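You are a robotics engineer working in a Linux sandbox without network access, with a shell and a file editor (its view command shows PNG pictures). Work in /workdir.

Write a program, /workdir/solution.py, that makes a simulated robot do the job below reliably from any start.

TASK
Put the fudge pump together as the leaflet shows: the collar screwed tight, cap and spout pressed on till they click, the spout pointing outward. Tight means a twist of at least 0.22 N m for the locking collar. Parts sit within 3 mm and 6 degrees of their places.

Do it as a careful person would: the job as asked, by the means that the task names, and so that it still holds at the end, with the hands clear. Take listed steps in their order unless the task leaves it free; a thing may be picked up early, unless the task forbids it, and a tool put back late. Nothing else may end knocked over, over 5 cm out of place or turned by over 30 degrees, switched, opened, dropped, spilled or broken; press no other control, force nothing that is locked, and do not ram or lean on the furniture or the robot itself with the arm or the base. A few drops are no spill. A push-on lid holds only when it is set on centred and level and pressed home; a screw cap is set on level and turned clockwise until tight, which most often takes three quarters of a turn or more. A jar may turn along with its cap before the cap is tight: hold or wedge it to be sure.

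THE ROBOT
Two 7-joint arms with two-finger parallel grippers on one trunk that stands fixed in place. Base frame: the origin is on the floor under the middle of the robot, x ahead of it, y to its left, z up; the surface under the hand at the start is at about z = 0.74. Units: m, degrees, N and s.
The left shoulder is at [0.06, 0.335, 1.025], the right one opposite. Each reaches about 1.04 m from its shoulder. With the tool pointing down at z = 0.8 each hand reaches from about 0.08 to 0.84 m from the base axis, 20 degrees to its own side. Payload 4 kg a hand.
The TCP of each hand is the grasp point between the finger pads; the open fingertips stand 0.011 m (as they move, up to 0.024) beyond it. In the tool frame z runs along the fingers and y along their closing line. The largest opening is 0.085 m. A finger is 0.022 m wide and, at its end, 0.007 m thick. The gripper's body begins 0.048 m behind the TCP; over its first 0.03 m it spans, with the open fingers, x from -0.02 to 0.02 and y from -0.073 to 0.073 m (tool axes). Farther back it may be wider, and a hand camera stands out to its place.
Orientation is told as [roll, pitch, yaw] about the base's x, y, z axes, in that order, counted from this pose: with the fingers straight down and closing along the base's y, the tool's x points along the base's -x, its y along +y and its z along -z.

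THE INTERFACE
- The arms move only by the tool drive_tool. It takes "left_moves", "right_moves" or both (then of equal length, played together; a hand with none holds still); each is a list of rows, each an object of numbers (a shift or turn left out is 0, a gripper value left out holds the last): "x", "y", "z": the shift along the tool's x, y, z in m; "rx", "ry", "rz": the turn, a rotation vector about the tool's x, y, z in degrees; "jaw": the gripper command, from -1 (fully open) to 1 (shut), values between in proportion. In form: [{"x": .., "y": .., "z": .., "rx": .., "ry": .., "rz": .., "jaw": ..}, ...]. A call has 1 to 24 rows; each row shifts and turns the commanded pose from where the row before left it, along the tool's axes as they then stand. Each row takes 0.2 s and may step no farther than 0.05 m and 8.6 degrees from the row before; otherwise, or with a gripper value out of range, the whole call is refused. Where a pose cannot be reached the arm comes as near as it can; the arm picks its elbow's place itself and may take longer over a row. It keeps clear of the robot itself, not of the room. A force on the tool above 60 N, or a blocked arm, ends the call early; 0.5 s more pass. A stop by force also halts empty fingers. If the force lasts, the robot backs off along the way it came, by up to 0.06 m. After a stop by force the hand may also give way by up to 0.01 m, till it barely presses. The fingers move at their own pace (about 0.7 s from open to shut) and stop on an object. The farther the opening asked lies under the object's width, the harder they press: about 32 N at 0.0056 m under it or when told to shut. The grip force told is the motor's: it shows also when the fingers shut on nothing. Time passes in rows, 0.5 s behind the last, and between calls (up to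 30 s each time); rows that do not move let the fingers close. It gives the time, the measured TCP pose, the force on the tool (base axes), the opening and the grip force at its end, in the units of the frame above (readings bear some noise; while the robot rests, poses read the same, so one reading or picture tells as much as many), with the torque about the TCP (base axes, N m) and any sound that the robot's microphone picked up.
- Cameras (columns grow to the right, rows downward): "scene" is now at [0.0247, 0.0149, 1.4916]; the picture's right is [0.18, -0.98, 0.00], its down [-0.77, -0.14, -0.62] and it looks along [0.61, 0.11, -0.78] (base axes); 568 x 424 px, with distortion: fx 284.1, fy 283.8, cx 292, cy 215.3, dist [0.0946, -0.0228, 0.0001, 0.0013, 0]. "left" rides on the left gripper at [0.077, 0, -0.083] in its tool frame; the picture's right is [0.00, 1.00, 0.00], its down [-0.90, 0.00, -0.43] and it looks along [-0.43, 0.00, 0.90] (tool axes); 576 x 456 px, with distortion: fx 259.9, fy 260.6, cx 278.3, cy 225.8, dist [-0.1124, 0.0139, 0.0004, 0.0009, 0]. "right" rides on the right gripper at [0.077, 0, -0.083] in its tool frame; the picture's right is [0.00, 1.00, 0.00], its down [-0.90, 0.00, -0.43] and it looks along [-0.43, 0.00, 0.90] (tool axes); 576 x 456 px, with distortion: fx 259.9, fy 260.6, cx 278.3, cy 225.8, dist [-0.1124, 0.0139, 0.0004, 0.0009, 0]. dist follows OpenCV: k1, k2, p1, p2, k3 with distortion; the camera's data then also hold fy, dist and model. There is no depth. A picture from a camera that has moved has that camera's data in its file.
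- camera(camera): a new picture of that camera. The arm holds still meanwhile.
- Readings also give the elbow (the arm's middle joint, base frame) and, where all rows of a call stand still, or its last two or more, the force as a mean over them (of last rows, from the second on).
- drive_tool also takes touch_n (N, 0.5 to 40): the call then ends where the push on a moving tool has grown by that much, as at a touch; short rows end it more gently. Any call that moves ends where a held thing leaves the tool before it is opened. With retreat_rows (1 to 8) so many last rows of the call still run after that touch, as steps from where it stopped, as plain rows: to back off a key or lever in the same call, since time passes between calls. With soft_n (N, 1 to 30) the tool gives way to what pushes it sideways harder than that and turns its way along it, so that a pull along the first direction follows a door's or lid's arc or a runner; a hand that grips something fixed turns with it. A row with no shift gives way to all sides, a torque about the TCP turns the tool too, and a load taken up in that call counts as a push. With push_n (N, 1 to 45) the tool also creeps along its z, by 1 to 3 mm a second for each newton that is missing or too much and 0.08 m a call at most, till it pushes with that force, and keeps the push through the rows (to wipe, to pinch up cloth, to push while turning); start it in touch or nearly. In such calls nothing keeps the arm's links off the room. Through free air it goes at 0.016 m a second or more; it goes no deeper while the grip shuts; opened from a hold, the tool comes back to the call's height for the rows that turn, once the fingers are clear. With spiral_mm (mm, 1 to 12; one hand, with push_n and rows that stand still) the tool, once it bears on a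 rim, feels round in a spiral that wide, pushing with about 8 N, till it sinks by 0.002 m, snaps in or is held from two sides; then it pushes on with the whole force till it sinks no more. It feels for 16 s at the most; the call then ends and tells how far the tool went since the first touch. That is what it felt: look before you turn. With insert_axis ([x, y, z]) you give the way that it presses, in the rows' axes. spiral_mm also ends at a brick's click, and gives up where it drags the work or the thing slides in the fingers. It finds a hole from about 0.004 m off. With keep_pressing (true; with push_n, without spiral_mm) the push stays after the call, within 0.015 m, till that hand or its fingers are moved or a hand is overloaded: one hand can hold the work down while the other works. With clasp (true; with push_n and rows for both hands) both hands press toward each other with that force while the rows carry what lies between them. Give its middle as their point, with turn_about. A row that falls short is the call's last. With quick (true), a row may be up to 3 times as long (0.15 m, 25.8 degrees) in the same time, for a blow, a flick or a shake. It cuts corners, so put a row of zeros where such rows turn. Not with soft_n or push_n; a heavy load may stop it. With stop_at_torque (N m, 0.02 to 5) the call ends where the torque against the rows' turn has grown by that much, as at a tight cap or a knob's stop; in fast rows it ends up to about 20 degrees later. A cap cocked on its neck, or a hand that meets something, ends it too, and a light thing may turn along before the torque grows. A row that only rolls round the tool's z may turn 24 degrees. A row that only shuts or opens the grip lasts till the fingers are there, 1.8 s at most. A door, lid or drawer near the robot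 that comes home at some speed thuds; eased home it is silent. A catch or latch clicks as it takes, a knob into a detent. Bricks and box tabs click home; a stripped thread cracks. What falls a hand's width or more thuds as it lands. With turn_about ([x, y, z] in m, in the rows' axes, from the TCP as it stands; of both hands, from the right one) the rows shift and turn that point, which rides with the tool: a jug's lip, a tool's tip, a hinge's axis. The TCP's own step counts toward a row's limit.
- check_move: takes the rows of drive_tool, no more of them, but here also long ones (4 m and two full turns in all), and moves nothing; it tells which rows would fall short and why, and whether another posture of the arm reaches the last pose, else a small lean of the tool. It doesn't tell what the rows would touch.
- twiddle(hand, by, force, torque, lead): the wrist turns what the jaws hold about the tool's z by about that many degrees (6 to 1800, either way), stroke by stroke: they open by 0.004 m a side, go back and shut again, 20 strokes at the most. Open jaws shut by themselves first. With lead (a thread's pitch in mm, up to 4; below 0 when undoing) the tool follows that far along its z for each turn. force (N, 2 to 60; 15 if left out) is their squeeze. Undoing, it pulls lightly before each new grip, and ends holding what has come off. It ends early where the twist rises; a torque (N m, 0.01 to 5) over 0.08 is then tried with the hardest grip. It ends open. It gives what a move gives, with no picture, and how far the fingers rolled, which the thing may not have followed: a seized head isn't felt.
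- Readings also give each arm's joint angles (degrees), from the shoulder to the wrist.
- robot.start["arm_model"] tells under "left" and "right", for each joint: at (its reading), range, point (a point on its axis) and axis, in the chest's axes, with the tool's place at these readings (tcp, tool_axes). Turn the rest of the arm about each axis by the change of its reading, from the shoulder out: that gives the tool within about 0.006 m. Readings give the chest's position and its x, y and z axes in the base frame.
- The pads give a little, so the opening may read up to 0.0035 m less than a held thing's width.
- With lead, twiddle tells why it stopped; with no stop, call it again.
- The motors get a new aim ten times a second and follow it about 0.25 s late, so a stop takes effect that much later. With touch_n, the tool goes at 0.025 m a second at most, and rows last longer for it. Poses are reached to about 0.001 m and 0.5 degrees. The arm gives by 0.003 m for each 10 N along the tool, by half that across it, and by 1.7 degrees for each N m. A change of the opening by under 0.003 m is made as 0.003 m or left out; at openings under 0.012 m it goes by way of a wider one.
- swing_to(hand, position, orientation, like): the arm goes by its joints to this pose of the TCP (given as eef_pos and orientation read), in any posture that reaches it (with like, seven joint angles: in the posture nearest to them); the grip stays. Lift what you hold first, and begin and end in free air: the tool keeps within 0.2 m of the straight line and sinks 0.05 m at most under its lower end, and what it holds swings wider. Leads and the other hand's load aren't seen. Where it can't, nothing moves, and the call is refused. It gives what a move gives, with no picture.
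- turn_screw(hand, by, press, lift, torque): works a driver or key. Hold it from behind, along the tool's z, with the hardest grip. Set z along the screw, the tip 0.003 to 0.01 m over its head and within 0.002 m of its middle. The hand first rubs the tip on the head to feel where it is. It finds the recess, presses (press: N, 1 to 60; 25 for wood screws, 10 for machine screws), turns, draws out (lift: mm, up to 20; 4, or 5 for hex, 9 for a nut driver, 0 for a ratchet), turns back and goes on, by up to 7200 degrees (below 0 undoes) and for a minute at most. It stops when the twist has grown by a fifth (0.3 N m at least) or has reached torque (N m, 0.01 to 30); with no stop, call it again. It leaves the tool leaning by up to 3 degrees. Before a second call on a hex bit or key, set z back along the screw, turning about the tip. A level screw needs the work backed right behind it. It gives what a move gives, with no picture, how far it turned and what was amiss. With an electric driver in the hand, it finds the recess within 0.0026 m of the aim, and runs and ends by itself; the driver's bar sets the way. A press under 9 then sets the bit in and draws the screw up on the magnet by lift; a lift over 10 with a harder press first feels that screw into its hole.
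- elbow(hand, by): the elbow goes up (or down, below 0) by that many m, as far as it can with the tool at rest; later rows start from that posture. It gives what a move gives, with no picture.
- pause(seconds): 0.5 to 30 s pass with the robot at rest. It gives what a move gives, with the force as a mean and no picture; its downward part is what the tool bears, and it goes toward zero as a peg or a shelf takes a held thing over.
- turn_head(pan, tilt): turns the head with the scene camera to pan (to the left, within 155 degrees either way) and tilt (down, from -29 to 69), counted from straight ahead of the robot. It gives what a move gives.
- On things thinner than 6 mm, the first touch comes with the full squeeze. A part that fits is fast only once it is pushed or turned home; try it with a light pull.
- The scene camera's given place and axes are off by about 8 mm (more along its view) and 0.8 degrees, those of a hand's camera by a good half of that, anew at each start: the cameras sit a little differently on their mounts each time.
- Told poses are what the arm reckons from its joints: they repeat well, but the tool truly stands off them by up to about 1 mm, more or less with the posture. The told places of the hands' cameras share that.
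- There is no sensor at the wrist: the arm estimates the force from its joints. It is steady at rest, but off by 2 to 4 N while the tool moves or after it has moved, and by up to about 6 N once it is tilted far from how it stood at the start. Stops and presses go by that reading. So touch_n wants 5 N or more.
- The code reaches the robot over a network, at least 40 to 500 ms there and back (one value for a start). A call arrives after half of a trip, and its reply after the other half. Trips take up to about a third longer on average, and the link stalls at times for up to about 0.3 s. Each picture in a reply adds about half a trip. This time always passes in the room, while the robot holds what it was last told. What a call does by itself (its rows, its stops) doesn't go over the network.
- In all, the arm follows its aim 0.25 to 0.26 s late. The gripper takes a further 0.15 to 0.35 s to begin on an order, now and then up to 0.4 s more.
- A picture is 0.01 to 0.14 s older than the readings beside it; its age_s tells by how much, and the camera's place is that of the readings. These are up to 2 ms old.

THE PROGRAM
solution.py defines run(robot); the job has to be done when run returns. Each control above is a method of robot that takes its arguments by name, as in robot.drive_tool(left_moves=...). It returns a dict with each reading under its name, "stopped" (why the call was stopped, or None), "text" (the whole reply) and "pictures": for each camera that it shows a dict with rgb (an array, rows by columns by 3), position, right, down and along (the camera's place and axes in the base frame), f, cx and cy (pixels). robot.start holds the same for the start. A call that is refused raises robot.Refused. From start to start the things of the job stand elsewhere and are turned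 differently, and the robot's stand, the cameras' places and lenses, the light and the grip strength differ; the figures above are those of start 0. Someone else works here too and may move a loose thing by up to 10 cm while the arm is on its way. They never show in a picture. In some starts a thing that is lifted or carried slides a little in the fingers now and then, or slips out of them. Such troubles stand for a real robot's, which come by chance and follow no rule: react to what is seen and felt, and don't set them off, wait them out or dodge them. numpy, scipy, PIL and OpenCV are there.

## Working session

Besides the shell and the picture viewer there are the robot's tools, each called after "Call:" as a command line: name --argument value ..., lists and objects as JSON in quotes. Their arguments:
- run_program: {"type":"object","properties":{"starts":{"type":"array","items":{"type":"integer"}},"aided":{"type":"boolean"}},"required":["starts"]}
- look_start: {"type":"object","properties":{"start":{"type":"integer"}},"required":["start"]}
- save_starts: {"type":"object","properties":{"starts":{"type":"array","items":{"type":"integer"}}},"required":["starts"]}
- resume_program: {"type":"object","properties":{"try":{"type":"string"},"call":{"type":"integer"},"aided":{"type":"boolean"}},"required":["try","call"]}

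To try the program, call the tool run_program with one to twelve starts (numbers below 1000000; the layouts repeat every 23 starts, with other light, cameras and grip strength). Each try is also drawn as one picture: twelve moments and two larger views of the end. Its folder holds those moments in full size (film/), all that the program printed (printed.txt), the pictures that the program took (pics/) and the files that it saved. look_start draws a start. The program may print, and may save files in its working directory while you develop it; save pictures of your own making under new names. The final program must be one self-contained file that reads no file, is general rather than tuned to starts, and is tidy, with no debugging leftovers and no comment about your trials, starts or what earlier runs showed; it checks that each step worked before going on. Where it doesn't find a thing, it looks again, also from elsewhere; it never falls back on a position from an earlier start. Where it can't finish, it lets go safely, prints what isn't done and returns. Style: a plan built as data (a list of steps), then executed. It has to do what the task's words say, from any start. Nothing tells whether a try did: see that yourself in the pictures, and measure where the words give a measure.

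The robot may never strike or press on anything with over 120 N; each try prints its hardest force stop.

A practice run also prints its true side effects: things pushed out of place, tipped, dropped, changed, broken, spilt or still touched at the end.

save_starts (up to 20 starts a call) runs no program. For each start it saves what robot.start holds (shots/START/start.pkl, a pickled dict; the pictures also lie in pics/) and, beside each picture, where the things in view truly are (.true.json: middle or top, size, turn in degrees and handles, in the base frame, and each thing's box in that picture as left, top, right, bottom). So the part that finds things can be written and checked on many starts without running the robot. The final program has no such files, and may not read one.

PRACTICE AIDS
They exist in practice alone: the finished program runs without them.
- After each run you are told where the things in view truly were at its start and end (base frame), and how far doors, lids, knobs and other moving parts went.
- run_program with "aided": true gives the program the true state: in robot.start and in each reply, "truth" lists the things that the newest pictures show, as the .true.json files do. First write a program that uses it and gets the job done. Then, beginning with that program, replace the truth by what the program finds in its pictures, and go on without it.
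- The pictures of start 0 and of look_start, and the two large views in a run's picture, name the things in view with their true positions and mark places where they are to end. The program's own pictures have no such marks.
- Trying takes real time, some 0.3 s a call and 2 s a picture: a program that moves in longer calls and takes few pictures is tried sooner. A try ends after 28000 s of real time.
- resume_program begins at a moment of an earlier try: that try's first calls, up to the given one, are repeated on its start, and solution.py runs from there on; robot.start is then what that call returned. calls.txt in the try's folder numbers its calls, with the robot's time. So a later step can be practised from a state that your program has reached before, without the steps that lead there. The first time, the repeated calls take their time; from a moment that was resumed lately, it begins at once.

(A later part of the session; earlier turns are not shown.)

```bash
cd /workdir && cat src/50_job.py src/60_plan.py
```

```text
# ---------------------------------------------------------------- doing the job

TOUCH = 7             # the rise in force that counts as a touch, in N
BEARING = 30          # how hard the hand bears on the collar while it turns it, in N
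TIGHT = 0.5           # the rise in the torque reading from which the collar counts as tight, in N m
STROKE = 120          # how far the collar is turned in one grip, in degrees
LEAD = 2              # how far it sinks with each turn, in mm
PIPE = 12 * MM        # how thick the spout's pipe is
# Ways in which a part may have slipped in the fingers: its swing in degrees, its drop in mm, and how unlikely that is.
SLIPS = ((0, 0, 0), (-14, 0, 0.02), (14, 0, 0.02), (-28, 0, 0.04), (28, 0, 0.04), (0, 8, 0.08))


class Worker:
    """Gets about, looks at things, and takes and leaves them."""

    def __init__(self, robot, things):
        self.arms = [Arm(robot, "left"), Arm(robot, "right")]
        self.scene = Scene(things)
        self.pump = self.scene.pump
        self.planner = Planner(self.scene, self.arms)
        self.views = []

    def travel(self, arm, goal, swivel=0):
        for other in self.arms:
            if other is not arm:
                self.park(other)
        self.move(arm, goal, swivel)

    def move(self, arm, goal, swivel):
        *vias, last = self.planner.route(arm, goal, swivel)
        for via in vias:
            if min(np.abs(via - arm.joints).max(), np.abs(via - last).max()) > 1:
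                arm.swing(via)
        arm.swing(last, goal)
        arm.rest()

    def park(self, arm):
        if not arm.parked:
            self.move(arm, frame(leaning(0, 10), (0.36, 1.4 * arm.shoulder[1], 1.02)), 0)
            arm.parked = True

    def survey(self):
        """Pictures of the whole table."""
        views, height = [], 0.93 + max(self.pump.shape.skin[:, 2].max() - 0.12, 0)
        stops = [(0.41, 0.13), (0.56, 0.13), (0.71, 0.13), (0.71, 0.39), (0.56, 0.39), (0.41, 0.39)]
        for arm in self.arms:
            shots = []
            for x, y in stops:
                place = (x - 0.01 * self.planner.whim, 0.03 + y * np.sign(arm.shoulder[1]), height)
                self.travel(arm, frame(leaning(0, 10 + (x > 0.7) * (15 + 200 * (height - 0.93))), place))
                arm.open_wide()
                shots.append((arm.picture(), arm.pose))
            if arm.mount is MOUNT:
                arm.mount = calibrated_mount([picture for picture, _ in shots])
            views += [View(picture, tool, arm.mount, OPEN) for picture, tool in shots]
        return views

    def take_stock(self, *_):
        """Finds the things whose places are not known."""
        self.views = []
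        views = self.survey()
        self.scene.update(views)
        for thing in self.scene.things:
            if thing.pose is None:
                self.scene.find(thing, views)
        if self.pump.pose is None:
            raise Setback("the pump's body is not to be seen")

    def look_round(self, point, skip, count=3, straight=False):
        """New views of a point, by which all things in sight but those to skip are followed."""
        self.views = []
        for choice in self.planner.viewpoints(point, skip, count, straight):
            self.travel(choice.arm, choice.tool, choice.swivel)
            choice.arm.open_wide()
            self.views.append(choice.arm.look())
        if not self.views:
            raise Setback("there is no place to look from")
        self.scene.update(self.views, skip)

    def inspect(self, thing):
        """Finds a thing anew from close by: first where it was, then further off, then anywhere."""
        for _ in range(4):
            if thing.pose is None:
                self.take_stock()
            if thing.pose is None:
                break
            place = thing.place
            self.look_round(place, [thing])
            if not self.scene.find(thing, self.views, nearby=True):
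                thing.forget()
            elif np.linalg.norm(thing.place - place) < 0.025:
                return
        thing.forget()
        raise Setback(f"the {thing.name} is not to be seen")

    def sight_pump(self, views, part=None):
        """Corrects the pump's pose, by a seated part's key too; it may have been shoved a little."""
        pump = self.pump
        pump.pose[2, 3] = TABLE
        if self.scene.gone(pump, views):
            self.scene.find(pump, views, nearby=True)
            raise Setback("the pump has been moved")
        shape = pump.shape.plus(part.key, part.seat.local(part.seat.home)) if part else pump.shape
        views, blurs = self.scene.only(views, pump, part), np.repeat([5, 3, 1.5], 4)
        shoved, scores = climbed(shape, pump.pose @ spin([0, -8, 8]), views, (2.5, 2.5, 0, 0, 0, 3), blurs, pump.pivot)
        fits = np.array([refined(shape, start, views, FLAT_SIGMAS, pump.pivot)
                         for start in (pump.pose, shoved[scores.argmax()])])
        pump.pose = levelled(fits[np.argmax(likeness(shape, fits, views, 1.0, 256) - (0, 0.015))])

    def sight_load(self, arm, view):
        """Corrects where the held part sits between the fingers, which may have let it slide or swing."""
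        part, pivot, views = arm.load, arm.handle.middle, [view.exclude([])]
        if part.wiry:
            return
        shape, pose = part.gripped or part.shape, arm.pose @ arm.held
        closing, along = arm.pose[:3, 1], (pose @ arm.handle.pose)[:3, 2]
        axes = np.c_[np.cross(closing, along), closing, along]
        sigmas = np.array([3, 0.3, 2, 0.3, 6 * any(part.tilts), 4 * (not part.round)]) + 0.01
        swings, drops, costs = np.transpose(SLIPS if any(part.tilts) else SLIPS[:1])
        starts = nudged(pose, np.c_[np.outer(-drops * MM, Z), np.outer(np.radians(swings), closing)], pivot)
        slid, _ = climbed(shape.seen_from(pose, view), starts, views, sigmas, np.repeat([4, 2.5, 1.5], 4), pivot, axes,
                          stiffness=0.01)
        fits = [refined(shape, start, views, 0.4 * sigmas, pivot, axes) for start in (pose, *slid)]
        stayed, *moved = (likeness(shape.seen_from(fit, view), fit[None], views, 1.0)[0] for fit in fits)
        part.pose = fits[np.argmax([max(1.15 * stayed, stayed + 0.04), *moved - costs])]
        arm.held = inverse(arm.pose) @ part.pose

    def grasp(self, part, choice, handle, pose):
        """Comes to a handle, looks once more, shuts the fingers on it and lifts the part."""
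        arm, part.pose = choice.arm, pose
        arm.jaw(handle.width * MM + SLACK)
        self.travel(arm, backed(choice.tool, OUTLOOK), choice.swivel)
        view = arm.look()
        if self.scene.update([view], [part]):
            raise Setback("something has been moved")
        if self.scene.gone(part, [view]):
            part.escapes += 1
            if part.escapes % 2 == 0:
                part.forget()
            raise Setback(f"the {part.name} is not where it was")
        self.scene.refit(part, self.views + [view])
        if part.round:
            part.pose = unspun(pose, part.pose, handle.middle)
        tool = unspun(pose, part.pose, handle.middle) @ inverse(pose) @ choice.tool
        arm.reach(backed(tool, 0.025), touch_n=TOUCH + 3)
        if arm.glide(tool, 0.005, touch_n=TOUCH + 1):
            if arm.miss(tool) > 3 * MM:
                raise Setback(f"the fingers met something on the way to the {part.name}")
            arm.glide(raised(arm.pose, 1.5 * MM))
        elif arm.miss(tool) > 0.8 * MM:
            arm.glide(tool)
        arm.jaw(0)
        if arm.opening < 4 * MM:
            part.forget()
        if not handle.fits(arm.opening):
            raise Setback(f"the fingers did not shut on the {part.name} as they should")
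        arm.load, arm.handle, arm.misses = part, handle, 0
        arm.held = handle.squared(inverse(arm.pose) @ part.pose)
        self.lift(arm)
        return arm

    def lift(self, arm):
        """Raises the hand straight up till it and its load are clear of everything."""
        rises = np.arange(0.03, 0.15, 0.01)
        clear = self.scene.room(raised(arm.pose, rises[:, None]), arm.bulk(), [arm.load]) > 4 * MM
        arm.glide(raised(arm.pose, rises[np.argmax(clear)]), 0.01)
        arm.check_load()

    def carry_over(self, arm, goal):
        """Brings the load to where the camera sees the goal; gives the index of the pose chosen."""
        choice = self.planner.placing(arm, arm.load, arm.handle, arm.held, goal)
        if not np.isfinite(choice.cost):
            arm.misses += 1
            raise Setback(f"the {arm.load.name} cannot be set down as it sits in the hand")
        self.travel(arm, stood_back(raised(goal.poses[choice.index], goal.rise) @ inverse(arm.held)), choice.swivel)
        arm.check_load()
        return choice.index

    def set_down(self, arm):
        """Leaves the load on a free place of the table."""
        goal = self.planner.table_goal(arm.load, arm.handle, arm.held)
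        pose = goal.poses[self.carry_over(arm, goal)]
        self.sight_load(arm, arm.look())
        arm.reach(raised(pose, goal.rise) @ inverse(arm.held), 2 * MM)
        idle = arm.upthrust()
        arm.glide(raised(pose, -4 * MM) @ inverse(arm.held), 0.003, touch_n=TOUCH)
        arm.release(idle)

    def move_aside(self, part):
        found = self.planner.picking(part, aside=True)
        if not found:
            part.forget()
            raise Setback(f"the {part.name} cannot be grasped where it seems to lie")
        self.set_down(self.grasp(part, *found))

    def holder(self, part):
        return next((arm for arm in self.arms if arm.load is part), None)

    def recover(self):
        """Notes what the hands still hold, and takes them back from whatever they are at."""
        for arm in self.arms:
            if arm.parked:
                continue
            arm.rest()
            hemmed = self.planner.gaps(arm, arm.joints[None])[0][0] < 0.012
            if arm.load:
                arm.load.pose = arm.pose @ arm.held
                if not arm.handle.fits(arm.opening):
                    arm.load.pose[2, 3], arm.load = TABLE, None
            if hemmed and arm.load:
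                self.lift(arm)
            elif hemmed:
                arm.jaw(min(arm.opening + SLACK * arm.shut, OPEN))
                arm.glide(backed(arm.pose, STANDOFF), 0.01)

    def stand_clear(self, *_):
        for arm in self.arms:
            if arm.load:
                self.set_down(arm)
        for arm in self.arms:
            self.park(arm)


class Fitter(Worker):
    """The actions that the plan names. Each can be run again after a setback, and leaves out what is done."""

    def on_seat(self, part, height, yaw=0):
        return self.pump.pose @ part.seat.local(height, yaw)

    def near_seat(self, part):
        """Whether a part was last known to be at its seat."""
        seated = carry(self.on_seat(part, 0), part.pivot[None])[0]
        places = part.vain if part.pose is None else [part.place]
        return any(np.linalg.norm((place - seated)[:2]) < 0.03 for place in places)

    def sight_seat(self, part):
        """Looks for a part on its seat; gives its height over home and its yaw, or None if it is not there."""
        seat, before = part.seat, part.pose
        yaw = 0 if before is None else heading(before[:3, 0]) - heading(self.pump.pose[:3, 0])
        part.pose = self.on_seat(part, seat.home, yaw)
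        point = carry(part.pose, part.handles[0].middle[None])[0]
        self.look_round(point, [part, self.pump], 1 if seat.drops else 3, seat.drops)
        stood = self.pump.pose
        self.sight_pump(self.views, part if part.key else None)
        home, views = self.on_seat(part, seat.home), [view.exclude([]) for view in self.views]
        shape = part.shape if seat.drops else part.shape.plus(self.pump.shape, inverse(seat.local(seat.home)), False)
        rises, yaws = (0,) if seat.drops else (0, 3, 6, 9), (0,) if part.round else range(0, 360, 6)
        starts = np.array([raised(home, rise * MM) @ spin(yaw) for rise in rises for yaw in yaws])
        starts = starts[np.argsort(-likeness(shape, starts, views, 2))[:4]]
        sigmas = (0.7, 0.7, 0 if seat.drops else 1.5, 0, 0, 0 if part.round else 3)
        fits, scores = climbed(shape, starts, views, sigmas, np.repeat([2, 1.4, 1], 3), np.zeros(3))
        fit = fits[np.argmax(scores - 6 * np.abs((fits - home)[:, 2, 3]))]
        rise = (fit - home)[2, 3]
        if scores.max() < seat.sure or not -5 * MM < rise < 10 * MM:
            part.pose, self.pump.pose = before, stood
            return None
        part.pose = fit
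        return rise, wrapped(heading(fit[:3, 0]) - heading(home[:3, 0]))

    def take(self, part):
        """Grasps a part that is not on its seat yet, if need be by way of a free place on the table."""
        seat, arm = part.seat, self.holder(part)
        if arm and arm.misses < 2:
            return
        if arm:
            self.set_down(arm)
        seen = self.near_seat(part) and self.sight_seat(part)
        highest = (seat.end - seat.home + max(seat.play, 3)) * MM
        if seen and seen[0] < highest and (part.clicked or not seat.click):
            return
        for _ in range(4):
            if not seen:
                self.inspect(part)
            found, seen = not (part.wiry and tilt(part.pose) > 30) and self.planner.picking(part), None
            if found:
                return self.grasp(part, *found)
            self.move_aside(part)
        raise Setback(f"the {part.name} cannot be brought to the pump")

    def gauge(self, ball):
        """The fingers tell which of the two balls it is, and so which the other is."""
        arm = self.holder(ball)
        for other in self.scene.things:
            if arm and other.shape is BALL:
                small = (arm.opening < arm.handle.width * MM) == (other is ball)
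                other.seat, other.gripped = SMALL_VALVE if small else LARGE_VALVE

    def make_room(self, *_):
        """Moves aside the parts that the finished pump would hem in."""
        finished = Thing("finished pump", FINISHED, (0, 0, 0), pose=self.pump.pose)
        for part in self.scene.known():
            if part.seat and np.linalg.norm((part.place - self.pump.place)[:2]) < 0.2:
                self.scene.things.append(finished)
                hemmed = not self.planner.picking(part, aside=True)
                self.scene.things.remove(finished)
                if hemmed:
                    self.inspect(part)
                    self.move_aside(part)

    def rod_offset(self, view):
        """How far the top of the plunger's rod stands beside the barrel's axis."""
        top = self.pump.pose @ shift(np.array([BARREL, 0, ROD_TOP]) * MM)
        fit = climbed(ROD, top[None], [view], (1.5, 1.5, 0, 0, 0, 0), (2, 2, 1.5, 1, 1), np.zeros(3))[0][0]
        return (refined(ROD, fit, [view], (1, 1, 0.2, 0.5, 0.5, 0.01), np.zeros(3)) - top)[:3, 3] * (1, 1, 0)

    def line_up(self, arm):
        """Brings the load to just over its last mouth; gives its yaw there."""
        part, seat = arm.load, arm.load.seat
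        yaw = seat.yaws[self.carry_over(arm, self.planner.seat_goal(part, arm.handle, arm.held))]
        view = arm.look()
        self.sight_load(arm, view)
        if len(seat.mouths) == 1:
            self.sight_pump([view])
        offset = shift(self.rod_offset(view) if seat.mouths == (ROD_TOP,) else np.zeros(3))
        for mouth in seat.mouths:
            arm.reach(offset @ self.on_seat(part, mouth + 9, yaw) @ inverse(arm.held))
            arm.check_load()
            if not seat.drops:
                view = arm.look()
                self.sight_load(arm, view)
                if tilt(part.pose) > 15:
                    arm.misses += 1
                    raise Setback(f"the {part.name} has swung round in the fingers")
            if mouth != seat.mouths[0]:
                self.pump.pose = levelled(refined(self.pump.shape, self.pump.pose, [view],
                                                  (1, 1, 0.2, 0.01, 0.01, 1), self.pump.pivot))
            arm.reach(offset @ self.on_seat(part, mouth + 4, yaw) @ inverse(arm.held), 0.4 * MM)
        return yaw

    def put(self, part):
        """Lowers a held part onto its seat and leaves it there."""
        arm, seat = self.holder(part), part.seat
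        if not arm:
            return
        arm.misses += 1
        end = self.on_seat(part, seat.end, self.line_up(arm)) @ inverse(arm.held)
        idle, arm.sounds = arm.upthrust(), ""
        arm.glide(end if seat.drops else raised(end, -5 * MM), 0.003, touch_n=TOUCH)
        if arm.above(end) > 3 * MM and seat.feel and not arm.heard_click():
            arm.feel()
        if seat.click and arm.above(end) < seat.snag:
            arm.press(seat.click)
        short, part.clicked = arm.above(end), arm.heard_click()
        if not part.clicked and (short > seat.snag or seat.click):
            arm.ease(idle)
            raise Setback(f"the {part.name} stopped {short / MM:.1f} mm short of its seat")
        arm.release(idle)

    def wind(self, arm, axis, idle):
        """Turns the gripped collar on by a stroke; tells whether it is tight.

        The torque reading is rough, so each stop is put to the test by a few small turns more.
        """
        start, left = heading(arm.pose[:3, 0]), STROKE
        arm.drive([{}] * 5, push_n=BEARING)
        while left > 10 and arm.orbit(axis, -left, push_n=BEARING, stop_at_torque=0.28):
            arm.drive([{}] * 5, push_n=BEARING)
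            baselines, signs = np.array([idle, min(idle, arm.torque())]), 0
            for _ in range(4):
                arm.orbit(axis, -4, push_n=BEARING)
                signs += np.sum(arm.torque() - baselines > TIGHT)
                if signs > 1:
                    return True
            left = STROKE - (start - heading(arm.pose[:3, 0])) % 360
        return False

    def tighten(self, collar):
        """Screws the collar down, bearing on it so that the body cannot turn along."""
        seat, handle = collar.seat, collar.handles[0]
        opening, yaws = handle.width * MM + 2 * SLACK, np.arange(0.0, 360, 15)
        grip = backed(frame(leaning(0, 0), (handle.span[0] + 1) * MM * Z), fingertip(handle.width * MM))
        stations = [self.on_seat(collar, seat.end, yaws - turned) @ grip for turned in np.linspace(0, STROKE + 12, 3)]
        costs = self.planner.crowding(stations[0], opening, [collar])
        choice = cheapest(self.planner.options(self.arms, [raised(stations[0], 0.025), *stations], costs))
        if not np.isfinite(choice.cost):
            raise Setback("the collar cannot be reached from above")
        arm, torques, tight = choice.arm, [], False
        arm.jaw(opening)
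        self.travel(arm, choice.tool, choice.swivel)
        idle = arm.upthrust()
        for height in np.maximum(seat.end - np.arange(15) * STROKE / 360 * LEAD, seat.home):
            self.sight_pump([arm.look()])
            torques.append(arm.torque())
            arm.reach(self.on_seat(collar, height, yaws[choice.index]) @ grip, 0.8 * MM)
            torques.append(arm.torque())
            arm.jaw(0)
            if not handle.fits(arm.opening):
                raise Setback("the fingers did not shut on the collar")
            tight = self.wind(arm, self.on_seat(collar, 0)[:3, 3], np.mean(torques))
            arm.ease(idle)
            arm.jaw(opening)
            if tight:
                break
        arm.glide(raised(arm.pose, 0.025), 0.01)
        if not tight:
            raise Setback("the collar does not come tight")

    def spout_grip(self, spout, yaw, by):
        """How to turn the seated spout by its level pipe: choice, tool pose, and whether it is to be pressed so."""
        centre = self.on_seat(spout, spout.seat.end)
        along, side, lean, roll = np.array(list(product((7, 20, 32), (0, 180), (0, 15, 30, -15), (0, 25, -25)))).T
        grips = frame(turn(X, roll) @ leaning(side, lean), np.c_[along, 0 * along, 0 * along + 62] * MM)
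        stations = [centre @ spin(yaw + by * share) @ backed(grips, 8 * MM) for share in (0, 0.5, 1)]
        presses = (along == 7) & (roll == 0) & (by == -yaw)
        costs = 5 * ~presses + np.abs(lean) / 15 + np.abs(roll) / 15
        costs += sum(self.planner.crowding(station, PIPE + SLACK, [spout]) for station in stations)
        choice = cheapest(self.planner.options(self.arms, [backed(stations[0], STANDOFF), *stations], costs))
        if not np.isfinite(choice.cost):
            raise Setback("the spout cannot be reached from above")
        return choice, stations[0][choice.index], presses[choice.index]

    def turn_spout(self, spout):
        """Turns the spout outward on its tube, and presses it home if the grip allows; tells whether it clicked."""
        seen = self.sight_seat(spout)
        if not seen:
            raise Setback("the spout is not on its tube")
        by = -np.clip(seen[1], -65, 65)
        choice, tool, presses = self.spout_grip(spout, seen[1], by)
        arm, centre = choice.arm, self.on_seat(spout, spout.seat.end)
        arm.jaw(PIPE + SLACK)
        self.travel(arm, choice.tool, choice.swivel)
        arm.reach(tool, step=0.006, touch_n=TOUCH + 3)
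        idle, arm.sounds = arm.upthrust(), ""
        arm.jaw(0)
        if abs(arm.opening - PIPE) > 3 * MM:
            raise Setback("the fingers did not shut on the spout")
        arm.orbit(centre[:3, 3], by)
        arm.rest()
        if presses:
            arm.press(30)
            arm.ease(idle)
        arm.jaw(PIPE + SLACK)
        arm.glide(backed(arm.pose, STANDOFF), 0.01)
        spout.pose = centre @ spin(seen[1] + by)
        return arm.heard_click()

    def click_outward(self, spout):
        if not any(self.turn_spout(spout) for _ in range(4)):
            raise Setback("the spout does not click")

    def accept(self, part):
        """Checks by sight that a part sits at home; from then on it counts as a piece of the pump."""
        seen = self.sight_seat(part)
        if not seen or seen[0] > part.seat.play * MM or abs(seen[1]) > 6 and not part.round:
            raise Setback(f"the {part.name} is not seen in its place")
        if not part.seat.drops:
            self.pump.shape = self.pump.shape.plus(part.shape, part.seat.local(part.seat.home))
        self.scene.things.remove(part)
# ---------------------------------------------------------------- the plan

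LARGE_VALVE = Seat(BARREL, 15, (NECK_TOP,), NECK_TOP + 1, drops=True, sure=1.1), Shape().ball(9)
SMALL_VALVE = Seat(TUBE, 94, (TUBE_TOP,), TUBE_TOP + 1, drops=True, sure=1.45), Shape().ball(7)


def inventory():
    """The things on the table, in the order in which they are searched for: the plainest to see first."""
    ring = dict(shape=RING, anchor=(0, 0, 7), tilts=(0, 30, 90), sure=0.3, flips=True,
                handles=(Handle(25.7, (0, 14), (1.5, 3, 5), 35, (0, 180, 90)),))
    ball = dict(shape=BALL, anchor=(0, 0, 8), grid=2.5, sure=0.6, seat=LARGE_VALVE[0],
                handles=(Handle(15.8, (6, 9), (1.5, 3, 4.5), 0),))
    return [
        Thing("leaflet", LEAFLET, (20, 0, 40), rolls=120, grid=6, facing=30),
        Thing("small board", SMALL_BOARD, (0, 0, 8), rolls=60, grid=7),
        Thing("large board", LARGE_BOARD, (0, 0, 8), rolls=60, grid=7),
        Thing("body", BODY, (BARREL, 0, NECK_TOP), rolls=24, grid=5),
        Thing("cover", COVER, (-54.5, 0, 12), (0, 9), rolls=36, grid=5, round=False, key=COVER,
              seat=Seat(BARREL + 6.5, 100, (ROD_TOP, NECK_TOP), feel=False, yaws=(0,)),
              handles=(Handle(14.8, (3, 19), (4.3, 7), 6, foot=(-54.5, 0, 0),
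                              bearings=(0, 20, -20, 40, -40, 180, 160, -160, 140, -140)),)),
        Thing("first ring", seat=Seat(BARREL, 138, (ROD_TOP,)), **ring),
        Thing("second ring", seat=Seat(BARREL, 152, (ROD_TOP,)), **ring),
        Thing("cap", CAP, (0, 0, 23), (0, 70, 180), sure=0.3, seat=Seat(BARREL, 176, (ROD_TOP,), click=16),
              handles=(Handle(37.1, (18, 28), (10, 13), 35, (0, 70)), Handle(22.6, (0, 17), (-6, -9), None, (70,)))),
        Thing("collar", COLLAR, (0, 0, 25), (0, 10, 110, 180), grid=4,
              seat=Seat(BARREL, 104, (ROD_TOP,), 110, play=1.2),
              handles=(Handle(39.2, (20, 34), (21, 23), 35, (0, 90)), Handle(53.2, (0, 19), (2, -6), None, (0, 90)))),
        Thing("plunger", PLUNGER, (0, 0, 9), (0, 96), seat=Seat(BARREL, 72, (NECK_TOP,), play=6),
              handles=(Handle(11.5, (70, 116), (75, 92), 5, (0, 96)), Handle(11.5, (20, 70), (24, 40), None, (0, 96)),
                       Handle(33.8, (0, 18), (-2, 2), None, (96,)))),
        Thing("spout", SPOUT, (0, 0, 10), (101, -101), rolls=45, round=False, key=RISER,
              seat=Seat(TUBE, 104, (TUBE_TOP,), 105.5, sure=0.25, yaws=tuple(range(-90, 91, 15)), yaw_cost=0.015),
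              handles=(Handle(28.8, (1, 21), (3, 6), 82, (100,)), Handle(11.9, (22, 50), (25,), 82, (100,)),
                       Handle(11.9, (10, 42), (12, 18), None, (90,), foot=(0, 0, 61.6), pitch=87.7))),
        Thing("spring", SPRING, (0, 0, 25), (0, 90), rolls=3, sure=0.28, flips=True, wiry=True,
              seat=Seat(BARREL, 22, (NECK_TOP,), 91, drops=True, sure=0.4),
              handles=(Handle(33.1, (25, 50), (30, 34), 35, (0, 180, 90)),)),
        Thing("first ball", **ball),
        Thing("second ball", **ball),
    ]


# The leaflet's steps: what is to be done, with which part, and by which actions.
PLAN = [
    ("find the parts", None, ("take_stock",)),
    ("drop one valve ball in", "first ball", ("take", "gauge", "put", "accept")),
    ("drop the other valve ball in", "second ball", ("take", "gauge", "put", "accept")),
    ("put the spring in", "spring", ("take", "put", "accept")),
    ("put the plunger in", "plunger", ("take", "put", "accept")),
    ("make room round the pump", None, ("make_room",)),
    ("put the cover on", "cover", ("take", "put", "accept")),
    ("screw the collar on tight", "collar", ("take", "put", "tighten", "accept")),
    ("put the first ring on", "first ring", ("take", "put", "accept")),
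    ("put the second ring on", "second ring", ("take", "put", "accept")),
    ("press the cap on", "cap", ("take", "put", "accept")),
    ("press the spout on, pointing outward", "spout", ("take", "put", "click_outward", "accept")),
]
LAST_STEP = ("take the hands away", None, ("stand_clear",))


def attempt(fitter, step, tries=10):
    """Carries a step out, trying again after setbacks; tells whether it is done."""
    what, name, actions = step
    for count in range(tries):
        try:
            fitter.planner.whim = 0.7 * min(count, 5)
            fitter.recover()
            for action in actions:
                getattr(fitter, action)(fitter.scene.named.get(name))
            return True
        except Setback as setback:
            print(f"{what}: {setback}")
    return False


def run(robot):
    fitter, steps = Fitter(robot, inventory()), list(PLAN)
    while steps and attempt(fitter, steps[0]):
        steps.pop(0)
    if not attempt(fitter, LAST_STEP, 3):
        print("The hands could not be taken away.")
    print("Not done: " + "; ".join(step[0] for step in steps) if steps else "The pump is put together.")
```

```bash
cd /workdir && cat src/25_search.py src/30_arm.py
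```

```text
# ---------------------------------------------------------------- finding things

FLAT_SIGMAS = (2, 2, 0.3, 0.01, 0.01, 2)    # how well the pose of an upright thing is known, in mm and degrees


@dataclass(eq=False)
class Handle:
    """A round stretch by which a part can be held; in mm and degrees."""
    width: float
    span: tuple              # its lower and upper end
    lows: tuple              # heights to try for the pads' lowest corner
    lean: float = None       # the lean of the hand that suits the pump best; none: only for moving the part aside
    rests: tuple = (0,)      # tilts of the stretch at which the part can be set down, the best first
    bearings: tuple = ()     # the sides from which to take it, the best first; none: from any side
    foot: tuple = (0, 0, 0)  # where its heights count from, in the part's frame
    pitch: float = 0         # how far it is turned from the part's z toward its x

    @property
    def pose(self):
        return frame(turn(Y, self.pitch), np.multiply(self.foot, MM))

    @property
    def middle(self):
        return carry(self.pose, np.mean(self.span) * MM * Z[None])[0]

    def fits(self, opening):
        return abs(opening - self.width * MM) < 4 * MM

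    def levers(self, points):
        """How far points of the part lie beside this stretch."""
        return np.linalg.norm(carry(inverse(self.pose), points)[:, :2], axis=1)

    def squared(self, held):
        """The part's pose in the tool frame once the pads have centred this stretch between them."""
        axis, middle = (held @ self.pose)[:3, 2], carry(held, self.middle[None])[0]
        rotation = aligned(axis, unit(axis * (1, 0, 1))) @ held[:3, :3]
        return frame(rotation, middle * (1, 0, 1) - rotation @ self.middle)


@dataclass
class Goal:
    """Poses that will do for a part, their costs, and from how far above it comes down."""
    poses: np.ndarray
    costs: np.ndarray
    rise: float


@dataclass(frozen=True)
class Seat:
    """Where a part goes, in the frame of the pump's body; in mm and degrees."""
    x: float
    home: float              # height of its foot in the finished pump
    mouths: tuple            # heights at which it has to be threaded in or on
    let_go: float = None     # height at which the hand leaves it, if not at home
    drops: bool = False      # it falls from there, into the body
    click: float = 0         # force that presses it home as it is set on, in N
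    sure: float = 0.3        # the likeness from which it counts as seen there
    play: float = 3          # how high over home it may be seen
    feel: bool = True        # it may be rubbed round on a rim to find its way
    yaws: tuple = tuple(range(0, 360, 15))
    yaw_cost: float = 0

    @property
    def end(self):
        return self.home if self.let_go is None else self.let_go

    @property
    def snag(self):
        """A part that stops this far short, in m, bears on a rim."""
        return np.clip((self.mouths[-1] - self.end) / 2, 3.5, 8) * MM

    def local(self, height, yaw=0):
        return shift(np.array([self.x, 0, height]) * MM) @ spin(yaw)


@dataclass(eq=False)
class Thing:
    """A thing on the table: how to search for it, how to hold it, and where it was last seen."""
    name: str
    shape: Shape
    anchor: tuple            # its most telling point, in mm
    tilts: tuple = (0,)      # how it may rest, as turns about its x
    rolls: int = 1           # headings to try about its own z
    grid: float = 3.0        # search step in mm
    facing: float = 180      # how far its x may point from straight ahead
    sure: float = 0.22       # the likeness from which it counts as seen
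    handles: tuple = ()
    seat: Seat = None
    round: bool = True       # turning it about its z changes nothing that matters
    flips: bool = False      # either end may be up
    wiry: bool = False       # it is too fine to be made out between the fingers, so it is only fitted from upright
    key: Shape = None        # the piece of it that shows how the pump is turned, once it is on its seat
    gripped: Shape = None    # how it looks between the fingers, if not as on the table
    pose: np.ndarray = None
    clicked: bool = False
    escapes: int = 0         # how often it was gone when the hand came for it
    vain: tuple = ()         # places where it seemed to be, but was not to be had

    @property
    def pivot(self):
        return np.multiply(self.anchor, MM)

    @property
    def place(self):
        return carry(self.pose, self.pivot[None])[0]

    def forget(self):
        if self.pose is not None:
            self.vain, self.pose = (*self.vain, self.place), None

    def rests(self):
        """Poses in which it may rest with its anchor over the origin."""
        rolled = turn(Z, np.arange(self.rolls) * 360 / self.rolls)
        rotations = []
        for angle in self.tilts:
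            if angle == 0:
                rotations += list(rolled)
            elif 0 < angle < 20:
                rotations += [turn(turn(Z, way) @ X, angle) @ roll for way in range(0, 360, 60) for roll in rolled]
            else:
                ways = max(self.rolls, int(np.ptp(self.shape.skin[:, 2]) / MM / 3) + 5)
                lying = turn(Z, np.arange(ways) * 360 / ways) @ turn(X, angle)
                rotations += [way @ roll for way in lying for roll in (rolled if self.wiry else rolled[:1])]
        rotations = np.array([rotation for rotation in rotations if abs(heading(rotation[:, 0])) <= self.facing])
        places = -rotations @ self.pivot
        places[:, 2] = -(rotations @ self.shape.skin.T)[:, 2].min(1)
        return frame(rotations, places)


def presence(thing, points, views):
    """How much the pictures hint at such a thing around points, in the fainter views that show them."""
    levels = np.full((len(views), len(points)), np.nan)
    for level, view in zip(levels, views):
        pixels = view.lens.pixels(carry(inverse(view.pose), points))
        found = view.at(view.evidence(thing.shape.colour, thing.grid ** 2 / 2), pixels)
        level[:] = np.where(found[:, 3] > 0, found[:, 2] / view.ONE, np.nan)
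    levels, counts = np.sort(levels, 0), np.isfinite(levels).sum(0)
    return np.where(counts >= min(2, len(views)), levels[np.maximum(counts - 1, 0) // 3, np.arange(len(points))], 0)


def distinct(poses, scores, pivot, count, apart):
    """The best poses, no two of them alike."""
    order = np.argsort(-scores)
    marks = carry(poses[order], np.array([pivot, pivot + 0.02 * Z])).reshape(len(order), -1)
    chosen, left = [], np.ones(len(order), bool)
    while left.any() and len(chosen) < count:
        chosen.append(np.argmax(left))
        left &= np.linalg.norm(marks - marks[chosen[-1]], axis=1) > apart
    return poses[order[chosen]]


def climbed(shape, poses, views, sigmas, blurs, pivot, axes=np.eye(3), stiffness=0.0):
    """Each pose moved uphill in likeness by ever finer random steps, and its likeness there."""
    random, drift = np.random.default_rng(0), np.zeros((len(poses), 1, 6))
    scales = np.r_[np.multiply(sigmas[:3], MM), np.radians(sigmas[3:])][:, None] * np.kron(np.eye(2), axes.T)
    for size, blur in zip(np.geomspace(1, 0.15, len(blurs)), blurs):
        steps = random.normal(size=(40, 6)) * size
        trials = drift + np.r_[steps, -steps]
        scores = likeness(shape, nudged(poses[:, None], trials @ scales, pivot).reshape(-1, 4, 4), views, blur, 64)
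        losses = stiffness * (trials ** 2).sum(2) - scores.reshape(len(poses), -1)
        drift = np.take_along_axis(trials, np.argsort(losses, 1)[:, :8, None], 1).mean(1, keepdims=True)
    poses = nudged(poses, drift[:, 0] @ scales, pivot)
    return poses, likeness(shape, poses, views, blurs[-1])


def searched(thing, views, area, floor):
    """Likely poses of a thing resting in the area (low and high corner) or as it last did, and their likeness."""
    places = np.stack(np.meshgrid(*[np.arange(a, b, thing.grid * MM) for a, b in zip(*area)]), -1).reshape(-1, 2)
    places, rests = np.c_[places, floor(places)], thing.rests()
    heights = carry(rests, thing.pivot[None])[:, 0, 2].round(2)
    shape, pivot, blur = thing.shape, thing.pivot, 0.7 * thing.grid

    def best_of(poses):
        poses = poses[np.argsort(-likeness(shape, poses, views, blur, 32))[:3000]]
        return distinct(poses, likeness(shape, poses, views, blur), pivot, 12, 3 * thing.grid * MM)

    poses = []
    for height in np.unique(heights):
        hints, these = presence(thing, places + height * Z, views), rests[heights == height]
        seeds = np.argsort(-hints)[:min(6000, 120000 // len(these), (hints > 0.01).sum())]
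        if len(seeds):
            poses.append(best_of((shift(places[seeds])[:, None] @ these).reshape(-1, 4, 4)))
    if not poses:
        return np.zeros((0, 4, 4)), np.zeros(0)
    poses = best_of(np.concatenate(poses))
    if thing.pose is not None and carry(thing.pose, shape.skin)[:, 2].min() > TABLE - 3 * MM:
        poses = np.r_[poses, thing.pose[None]]
    swing = min(2 * np.degrees(thing.grid * MM / np.linalg.norm(shape.skin - pivot, axis=1).max()), 12)
    step, tipping, blurs = 0.8 * thing.grid, swing * any(thing.tilts), np.repeat([blur, blur, 1.4, 1.0], 3)
    flat, flat_scores = climbed(shape, poses, views, (step, step, 0, 0, 0, swing), blurs, pivot)
    free, free_scores = climbed(shape, poses, views, (step, step, step, tipping, tipping, swing), blurs, pivot)
    lowest = carry(free, shape.skin)[..., 2].min(1)
    afloat = np.maximum(TABLE - 2 * MM - lowest, 0) + np.maximum(lowest - floor(free[:, :2, 3]) - 1.5 * BOARD, 0)
    return np.r_[flat, free], np.r_[flat_scores * np.where(square(flat), 1.1, 1), free_scores - 20 * afloat]


def unspun(old, new, pivot):
    """The pose nearest to the old one that has the new one's axis and place."""
    rotation = aligned(old[:3, 2], new[:3, 2]) @ old[:3, :3]
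    return frame(rotation, carry(new, pivot[None])[0] - rotation @ pivot)


class Scene:
    """What stands where."""
    AHEAD = np.array([(0.33, -0.55), (0.92, 0.62)])     # the corners of where to search while the pump is not found,
    AROUND = np.array([(-0.39, -0.62), (0.27, 0.62)])   # and after that, counted from the pump

    def __init__(self, things):
        self.named = {thing.name: thing for thing in things}
        self.pump = self.named["body"]
        self.things = list(things)

    def known(self, skip=()):
        return [thing for thing in self.things if thing.pose is not None and thing not in skip]

    def floor(self, places, skip=()):
        """Height of the table, of a board, or of the pump's foot or cover at places."""
        heights = np.full(len(places), TABLE)
        for thing, level in product(self.known(skip), (TABLE + BOARD, TABLE + 103 * MM)):
            if thing.shape.colour == "teal" or thing is self.pump:
                under = carry(inverse(thing.pose), np.c_[places, np.full(len(places), level - 1.5 * MM)])
                inside = thing.shape.distance(under) < 0
                heights[inside] = np.maximum(heights[inside], level)
        return heights

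    def clearance(self, spheres, skip=()):
        """The least gap between each set of spheres and the table, the trunk or a thing; exact up to 30 mm."""
        centres, radii = spheres.reshape(-1, 4)[:, :3], spheres.reshape(-1, 4)[:, 3]
        gaps = np.minimum(centres[:, 2] - TABLE, np.hypot(centres[:, 0], centres[:, 1]) - 0.16) - radii
        for thing in self.known(skip):
            skin, near = carry(thing.pose, thing.shape.skin), np.arange(len(gaps))
            for k in (2, 1, 0):
                beyond = np.abs(centres[near, k] - (skin[:, k].min() + skin[:, k].max()) / 2) - np.ptp(skin[:, k]) / 2
                near = near[beyond < radii[near] + 0.03]
            distances = thing.shape.distance(carry(inverse(thing.pose), centres[near]))
            gaps[near] = np.minimum(gaps[near], distances - radii[near])
        return gaps.reshape(spheres.shape[:-1]).min(-1)

    def room(self, tools, spheres, skip=()):
        """The clearance of spheres that ride with the tool, at each of its poses."""
        chunks = np.array_split(tools.reshape(-1, 4, 4), tools.size // 6400 + 1)
        gaps = [self.clearance(placed(chunk, spheres), skip) for chunk in chunks]
        return np.concatenate(gaps).reshape(tools.shape[:-2])

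    def only(self, views, thing, *more):
        """The views, with all other things masked but the boards; for a lost thing, nothing as low as those."""
        others = [other for other in self.known([thing, *more]) if other.shape.colour != "teal"]
        return [view.exclude(others, TABLE + 1.5 * BOARD * bool(thing.vain)) for view in views]

    def overlap(self, thing, pose):
        """How deep a thing would cut into another at that pose; the boards' studs fit into all but a ball."""
        skin, depths = np.maximum(carry(pose, thing.shape.skin), (-1, -1, TABLE + BOARD / 2)), [0]
        for other in self.known([thing]):
            solids = 1 if other.shape.colour == "teal" and thing.shape is not BALL else None
            depths.append(-other.shape.distance(carry(inverse(other.pose), skin), solids).min())
        return max(depths)

    def find(self, thing, views, nearby=False):
        """Searches the table, or only around the thing's last place; tells whether it was found."""
        areas = [self.AHEAD if self.pump.pose is None else self.AROUND + self.pump.pose[:2, 3]]
        if nearby:
            areas = np.clip(thing.place[:2] + np.multiply.outer((0.02, 0.14), [(-1, -1), (1, 1)]), *areas[0])
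        masked, floor = self.only(views, thing), lambda places: self.floor(places, [thing])
        poses, scores = map(np.concatenate, zip(*[searched(thing, masked, area, floor) for area in areas]))
        scores = scores - [60 * max(self.overlap(thing, pose) - 1.5 * MM, 0) for pose in poses]
        poses, scores = poses[scores >= thing.sure], scores[scores >= thing.sure]
        if len(poses):
            for place in thing.vain:
                scores -= 0.15 * (np.linalg.norm(carry(poses, thing.pivot[None])[:, 0] - place, axis=1) < 0.015)
            thing.pose = poses[scores.argmax()]
            self.refit(thing, views)
        return bool(len(poses))

    def refit(self, thing, views):
        """Corrects a thing's pose by a few millimetres."""
        views, pose, sigmas = self.only(views, thing), thing.pose, (2, 2, 1.5, 3, 3, 3)
        if square(pose):
            blurs, sigmas = np.repeat([3, 1.4, 1], 3), FLAT_SIGMAS
            pose = climbed(thing.shape, pose[None], views, (4, 4, 0, 0, 0, 4), blurs, thing.pivot)[0][0]
        thing.pose = refined(thing.shape, pose, views, sigmas, thing.pivot)

    def gone(self, thing, views):
        """Whether the views show the thing's place, and not the thing."""
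        views = [view for view in self.only(views, thing) if view.shows(carry(thing.pose, thing.shape.skin)) > 0.7]
        return bool(views) and likeness(thing.shape, thing.pose[None], views, 2.5)[0] < 0.4 * thing.sure

    def update(self, views, skip=()):
        """Follows whatever has been moved; tells whether anything was."""
        places = {thing: thing.place for thing in self.known(skip) if self.gone(thing, views)}
        for thing in places:
            self.find(thing, views, nearby=True)
        return any(np.linalg.norm(thing.place - place) > 6 * MM for thing, place in places.items())
# ---------------------------------------------------------------- the arms

SLACK = 12 * MM       # how much wider than a handle the fingers open
STANDOFF = 45 * MM    # how far the hand draws back from a part
OUTLOOK = 55 * MM     # from how far back it has a last look at a part that it comes to take
SAG = 0.3             # how far a held part may swing down between the pads, in radians


class Setback(Exception):
    """Something did not go as it should; the step may be tried again."""


class Refusal(Setback):
    """The robot would not make a move."""


def backed(tool, by):
    return tool @ shift(-by * Z)


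def raised(pose, by):
    return shift(by * Z) @ pose


def row(by, twist):
    return dict(zip(("x", "y", "z", "rx", "ry", "rz"), map(float, (*by, *twist))))


class Arm:
    """One arm: its readings, its kinematics and its plain motions."""
    DOWN = np.diag([-1.0, 1, -1])
    SWIVELS = (0, 35, -35)
    MARGINS = np.array([10, 6, 10, 5, 10, 3, 10])

    def __init__(self, robot, side):
        self.robot, self.side, self.reply = robot, side, robot.start
        model = robot.start["arm_model"][side]
        chest = frame(np.array(robot.start["chest axes"]).T, robot.start["chest position"])
        self.at = np.array(model["at"])
        self.low, self.high = np.array(model["range"]).T + np.outer((1, -1), self.MARGINS)
        self.low[5] = 5
        self.points, self.axes = carry(chest, np.array(model["point"])), unit(model["axis"] @ chest[:3, :3].T)
        self.tool = chest @ frame(np.array(model["tool_axes"]).T, model["tcp"])
        self.shoulder = self.points[1]
        self.mount, self.parked, self.shut, self.sounds = MOUNT, False, False, ""
        self.load, self.handle, self.held, self.misses = None, None, None, 0

    def read(self, name):
        return np.array(self.reply[f"{self.side}_{name}"], float)

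    @property
    def pose(self):
        axes = Rotation.from_euler("xyz", self.read("orientation"), degrees=True).as_matrix() @ self.DOWN
        return frame(axes, self.read("eef_pos"))

    @property
    def joints(self):
        return self.read("joint angles")

    @property
    def opening(self):
        return float(self.read("gripper_width"))

    def forward(self, joints):
        """Tool poses, joint places and joint axes for rows of joint angles."""
        rotation, offset = np.tile(np.eye(3), (len(joints), 1, 1)), np.zeros((len(joints), 3))
        points, axes = [], []
        for point, axis, angle in zip(self.points, self.axes, (joints - self.at).T):
            points.append(rotation @ point + offset)
            axes.append(rotation @ axis)
            rotation = rotation @ turn(axis, angle)
            offset = points[-1] - rotation @ point
        return frame(rotation, offset) @ self.tool, np.stack(points, 1), np.stack(axes, 1)

    def solve(self, tools, swivel):
        """Elbow-up joint angles for tool poses at a given roll of the upper arm, and how awkward they are."""
        joints = np.tile([0.0, 45, swivel, 65, 0, 65, 0], (len(tools), 1))
        joints[:, 0] = heading(tools[:, :3, 3] - 0.31 * tools[:, :3, 2] - self.shoulder) * self.axes[0, 2]
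        busy, reached = np.arange(len(tools)), np.zeros(len(tools), bool)
        for _ in range(25):
            now, points, axes = self.forward(joints[busy])
            twist = Rotation.from_matrix(tools[busy, :3, :3] @ np.swapaxes(now[:, :3, :3], 1, 2)).as_rotvec()
            error = np.c_[tools[busy, :3, 3] - now[:, :3, 3], 0.25 * twist]
            slopes = np.concatenate([np.cross(axes, now[:, None, :3, 3] - points), 0.25 * axes], 2)
            slopes[:, 2] = 0
            step = np.linalg.solve(slopes @ np.swapaxes(slopes, 1, 2) + 2e-4 * np.eye(7), slopes @ error[..., None])
            step = np.degrees(step[..., 0] / np.maximum(np.abs(step).max(1), 1))
            joints[busy] = wrapped(joints[busy] + step)
            joints[:, 1::2] = np.clip(joints[:, 1::2], self.low[1::2], self.high[1::2])
            reached[busy] = np.linalg.norm(error, axis=1) < 0.3 * MM
            busy = busy[~reached[busy]]
            if not len(busy):
                break
        room = np.minimum(joints - self.low, self.high - joints)
        cost = (np.maximum(1 - room / 22, 0) ** 2).sum(1) * 2 + abs(swivel) / 100
        return joints, np.where(reached & (room >= 0).all(1), cost, np.inf)

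    def forearm(self, joints):
        """Spheres (centre and radius) that cover the forearm."""
        points = self.forward(joints)[1]
        centres = np.linspace(points[:, 3], points[:, 5], 5, axis=1)
        return np.concatenate([centres, np.full(centres.shape[:2] + (1,), 0.06)], 2)

    def bulk(self):
        """Spheres that cover the hand and what it holds, however that may sag, in the tool frame."""
        spheres = hand_spheres(self.opening)
        if self.load:
            skin = self.load.shape.skin
            spheres = np.r_[spheres, np.c_[carry(self.held, skin), 2 * MM + SAG * self.handle.levers(skin)]]
        return spheres

    def call(self, control, **arguments):
        """Runs a control; gives the reason why it stopped early, if it did."""
        try:
            self.reply = getattr(self.robot, control)(**arguments)
        except self.robot.Refused as refusal:
            raise Refusal(f"{control} was refused: {refusal}")
        self.sounds += str(self.reply.get("heard") or "")
        return self.reply["stopped"]

    def rest(self):
        self.call("pause", seconds=0.5)

    def drive(self, rows, **options):
        self.parked = False
        for first in range(0, len(rows), 24):
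            stop = self.call("drive_tool", **{f"{self.side}_moves": rows[first:first + 24]}, **options)
            if stop:
                return stop

    def glide(self, goal, step=0.02, **options):
        """A straight move to a tool pose, then a rest."""
        change = inverse(self.pose) @ goal
        twist = Rotation.from_matrix(change[:3, :3]).as_rotvec(degrees=True)
        count = int(max(np.linalg.norm(change[:3, 3]) / step, np.linalg.norm(twist) / 6)) + 1
        shifts = change[:3, 3] / count @ turn(twist, np.arange(count) / count)
        stop = self.drive([row(by, twist / count) for by in shifts], **options)
        self.rest()
        return stop

    def miss(self, goal):
        return float(np.linalg.norm(self.pose[:3, 3] - goal[:3, 3]))

    def reach(self, goal, within=0.6 * MM, **options):
        """A straight move through free air, corrected by the readings."""
        for _ in range(4):
            if self.glide(goal, **options):
                raise Setback("the hand was stopped on its way")
            if self.miss(goal) < within:
                return
        if self.miss(goal) > within + 3 * MM:
            raise Setback("the arm fell short")

    def swing(self, joints, goal=None, halvings=4):
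        """A move by the joints. A long one is made in halves, and so is one that the robot refuses."""
        self.parked = False
        if np.abs(joints - self.joints)[:6].max() < 45 or not halvings:
            tool = self.forward(joints[None])[0][0] if goal is None else goal
            angles = Rotation.from_matrix(tool[:3, :3] @ self.DOWN).as_euler("xyz", degrees=True)
            try:
                stop = self.call("swing_to", hand=self.side, position=tool[:3, 3].tolist(),
                                 orientation=angles.tolist(), like=joints.tolist())
                if stop:
                    raise Setback(f"the arm was stopped on its way: {stop}")
                return
            except Refusal:
                if not halvings:
                    raise
        self.swing((self.joints + joints) / 2, None, halvings - 1)
        self.swing(joints, goal, halvings - 1)

    def jaw(self, opening):
        self.shut = opening == 0
        self.drive([{"jaw": float(np.clip(1 - 2 * opening / OPEN, -1, 1))}])
        self.rest()

    def open_wide(self):
        if self.opening < OPEN - 2 * MM:
            self.jaw(OPEN)

    def check_load(self):
        if not self.handle.fits(self.opening):
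            raise Setback(f"the {self.load.name} has slipped out of the fingers")

    def above(self, tool):
        return self.pose[2, 3] - tool[2, 3]

    def heard_click(self):
        return "snap" in self.sounds or "click" in self.sounds

    def picture(self):
        self.rest()
        return self.robot.camera(camera=self.side)["pictures"][self.side]

    def look(self):
        return View(self.picture(), self.pose, self.mount, self.opening)

    def upthrust(self):
        return self.read("contact_force")[2]

    def torque(self):
        return self.read("moment")[2]

    def orbit(self, centre, angle, **options):
        """Turns the tool about the vertical through a point."""
        count = int(abs(angle) / 5.2) + 1
        change = inverse(self.pose) @ shift(centre) @ spin(angle / count) @ shift(-centre) @ self.pose
        twist = Rotation.from_matrix(change[:3, :3]).as_rotvec(degrees=True)
        return self.drive([row(change[:3, 3], twist)] * count, **options)

    def feel(self):
        """Feels round for a hole under what the hand holds, and lets it sink."""
        self.drive([{}, {}], push_n=8, spiral_mm=3, insert_axis=(-self.pose[2, :3]).tolist())
        self.rest()

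    def press(self, force):
        """Goes straight down till the hand bears so much more."""
        self.glide(raised(self.pose, -force * 1.1 * MM), 1.5 * MM, touch_n=force)

    def ease(self, idle):
        """Takes the push off, till the hand bears no more than it did in free air or begins to rise."""
        for _ in range(6):
            excess, before = self.upthrust() - idle, self.pose
            if excess < 3:
                break
            self.glide(raised(before, excess / 1.8 * MM))
            if excess < 6 and self.above(before) > 0.5 * MM:
                break

    def release(self, idle):
        """Lets the load go where it rests, and draws the hand back."""
        self.ease(idle)
        self.load.pose = self.pose @ self.held
        self.jaw(self.handle.width * MM + SLACK)
        self.load = None
        self.glide(backed(self.pose, STANDOFF), 0.01)
```

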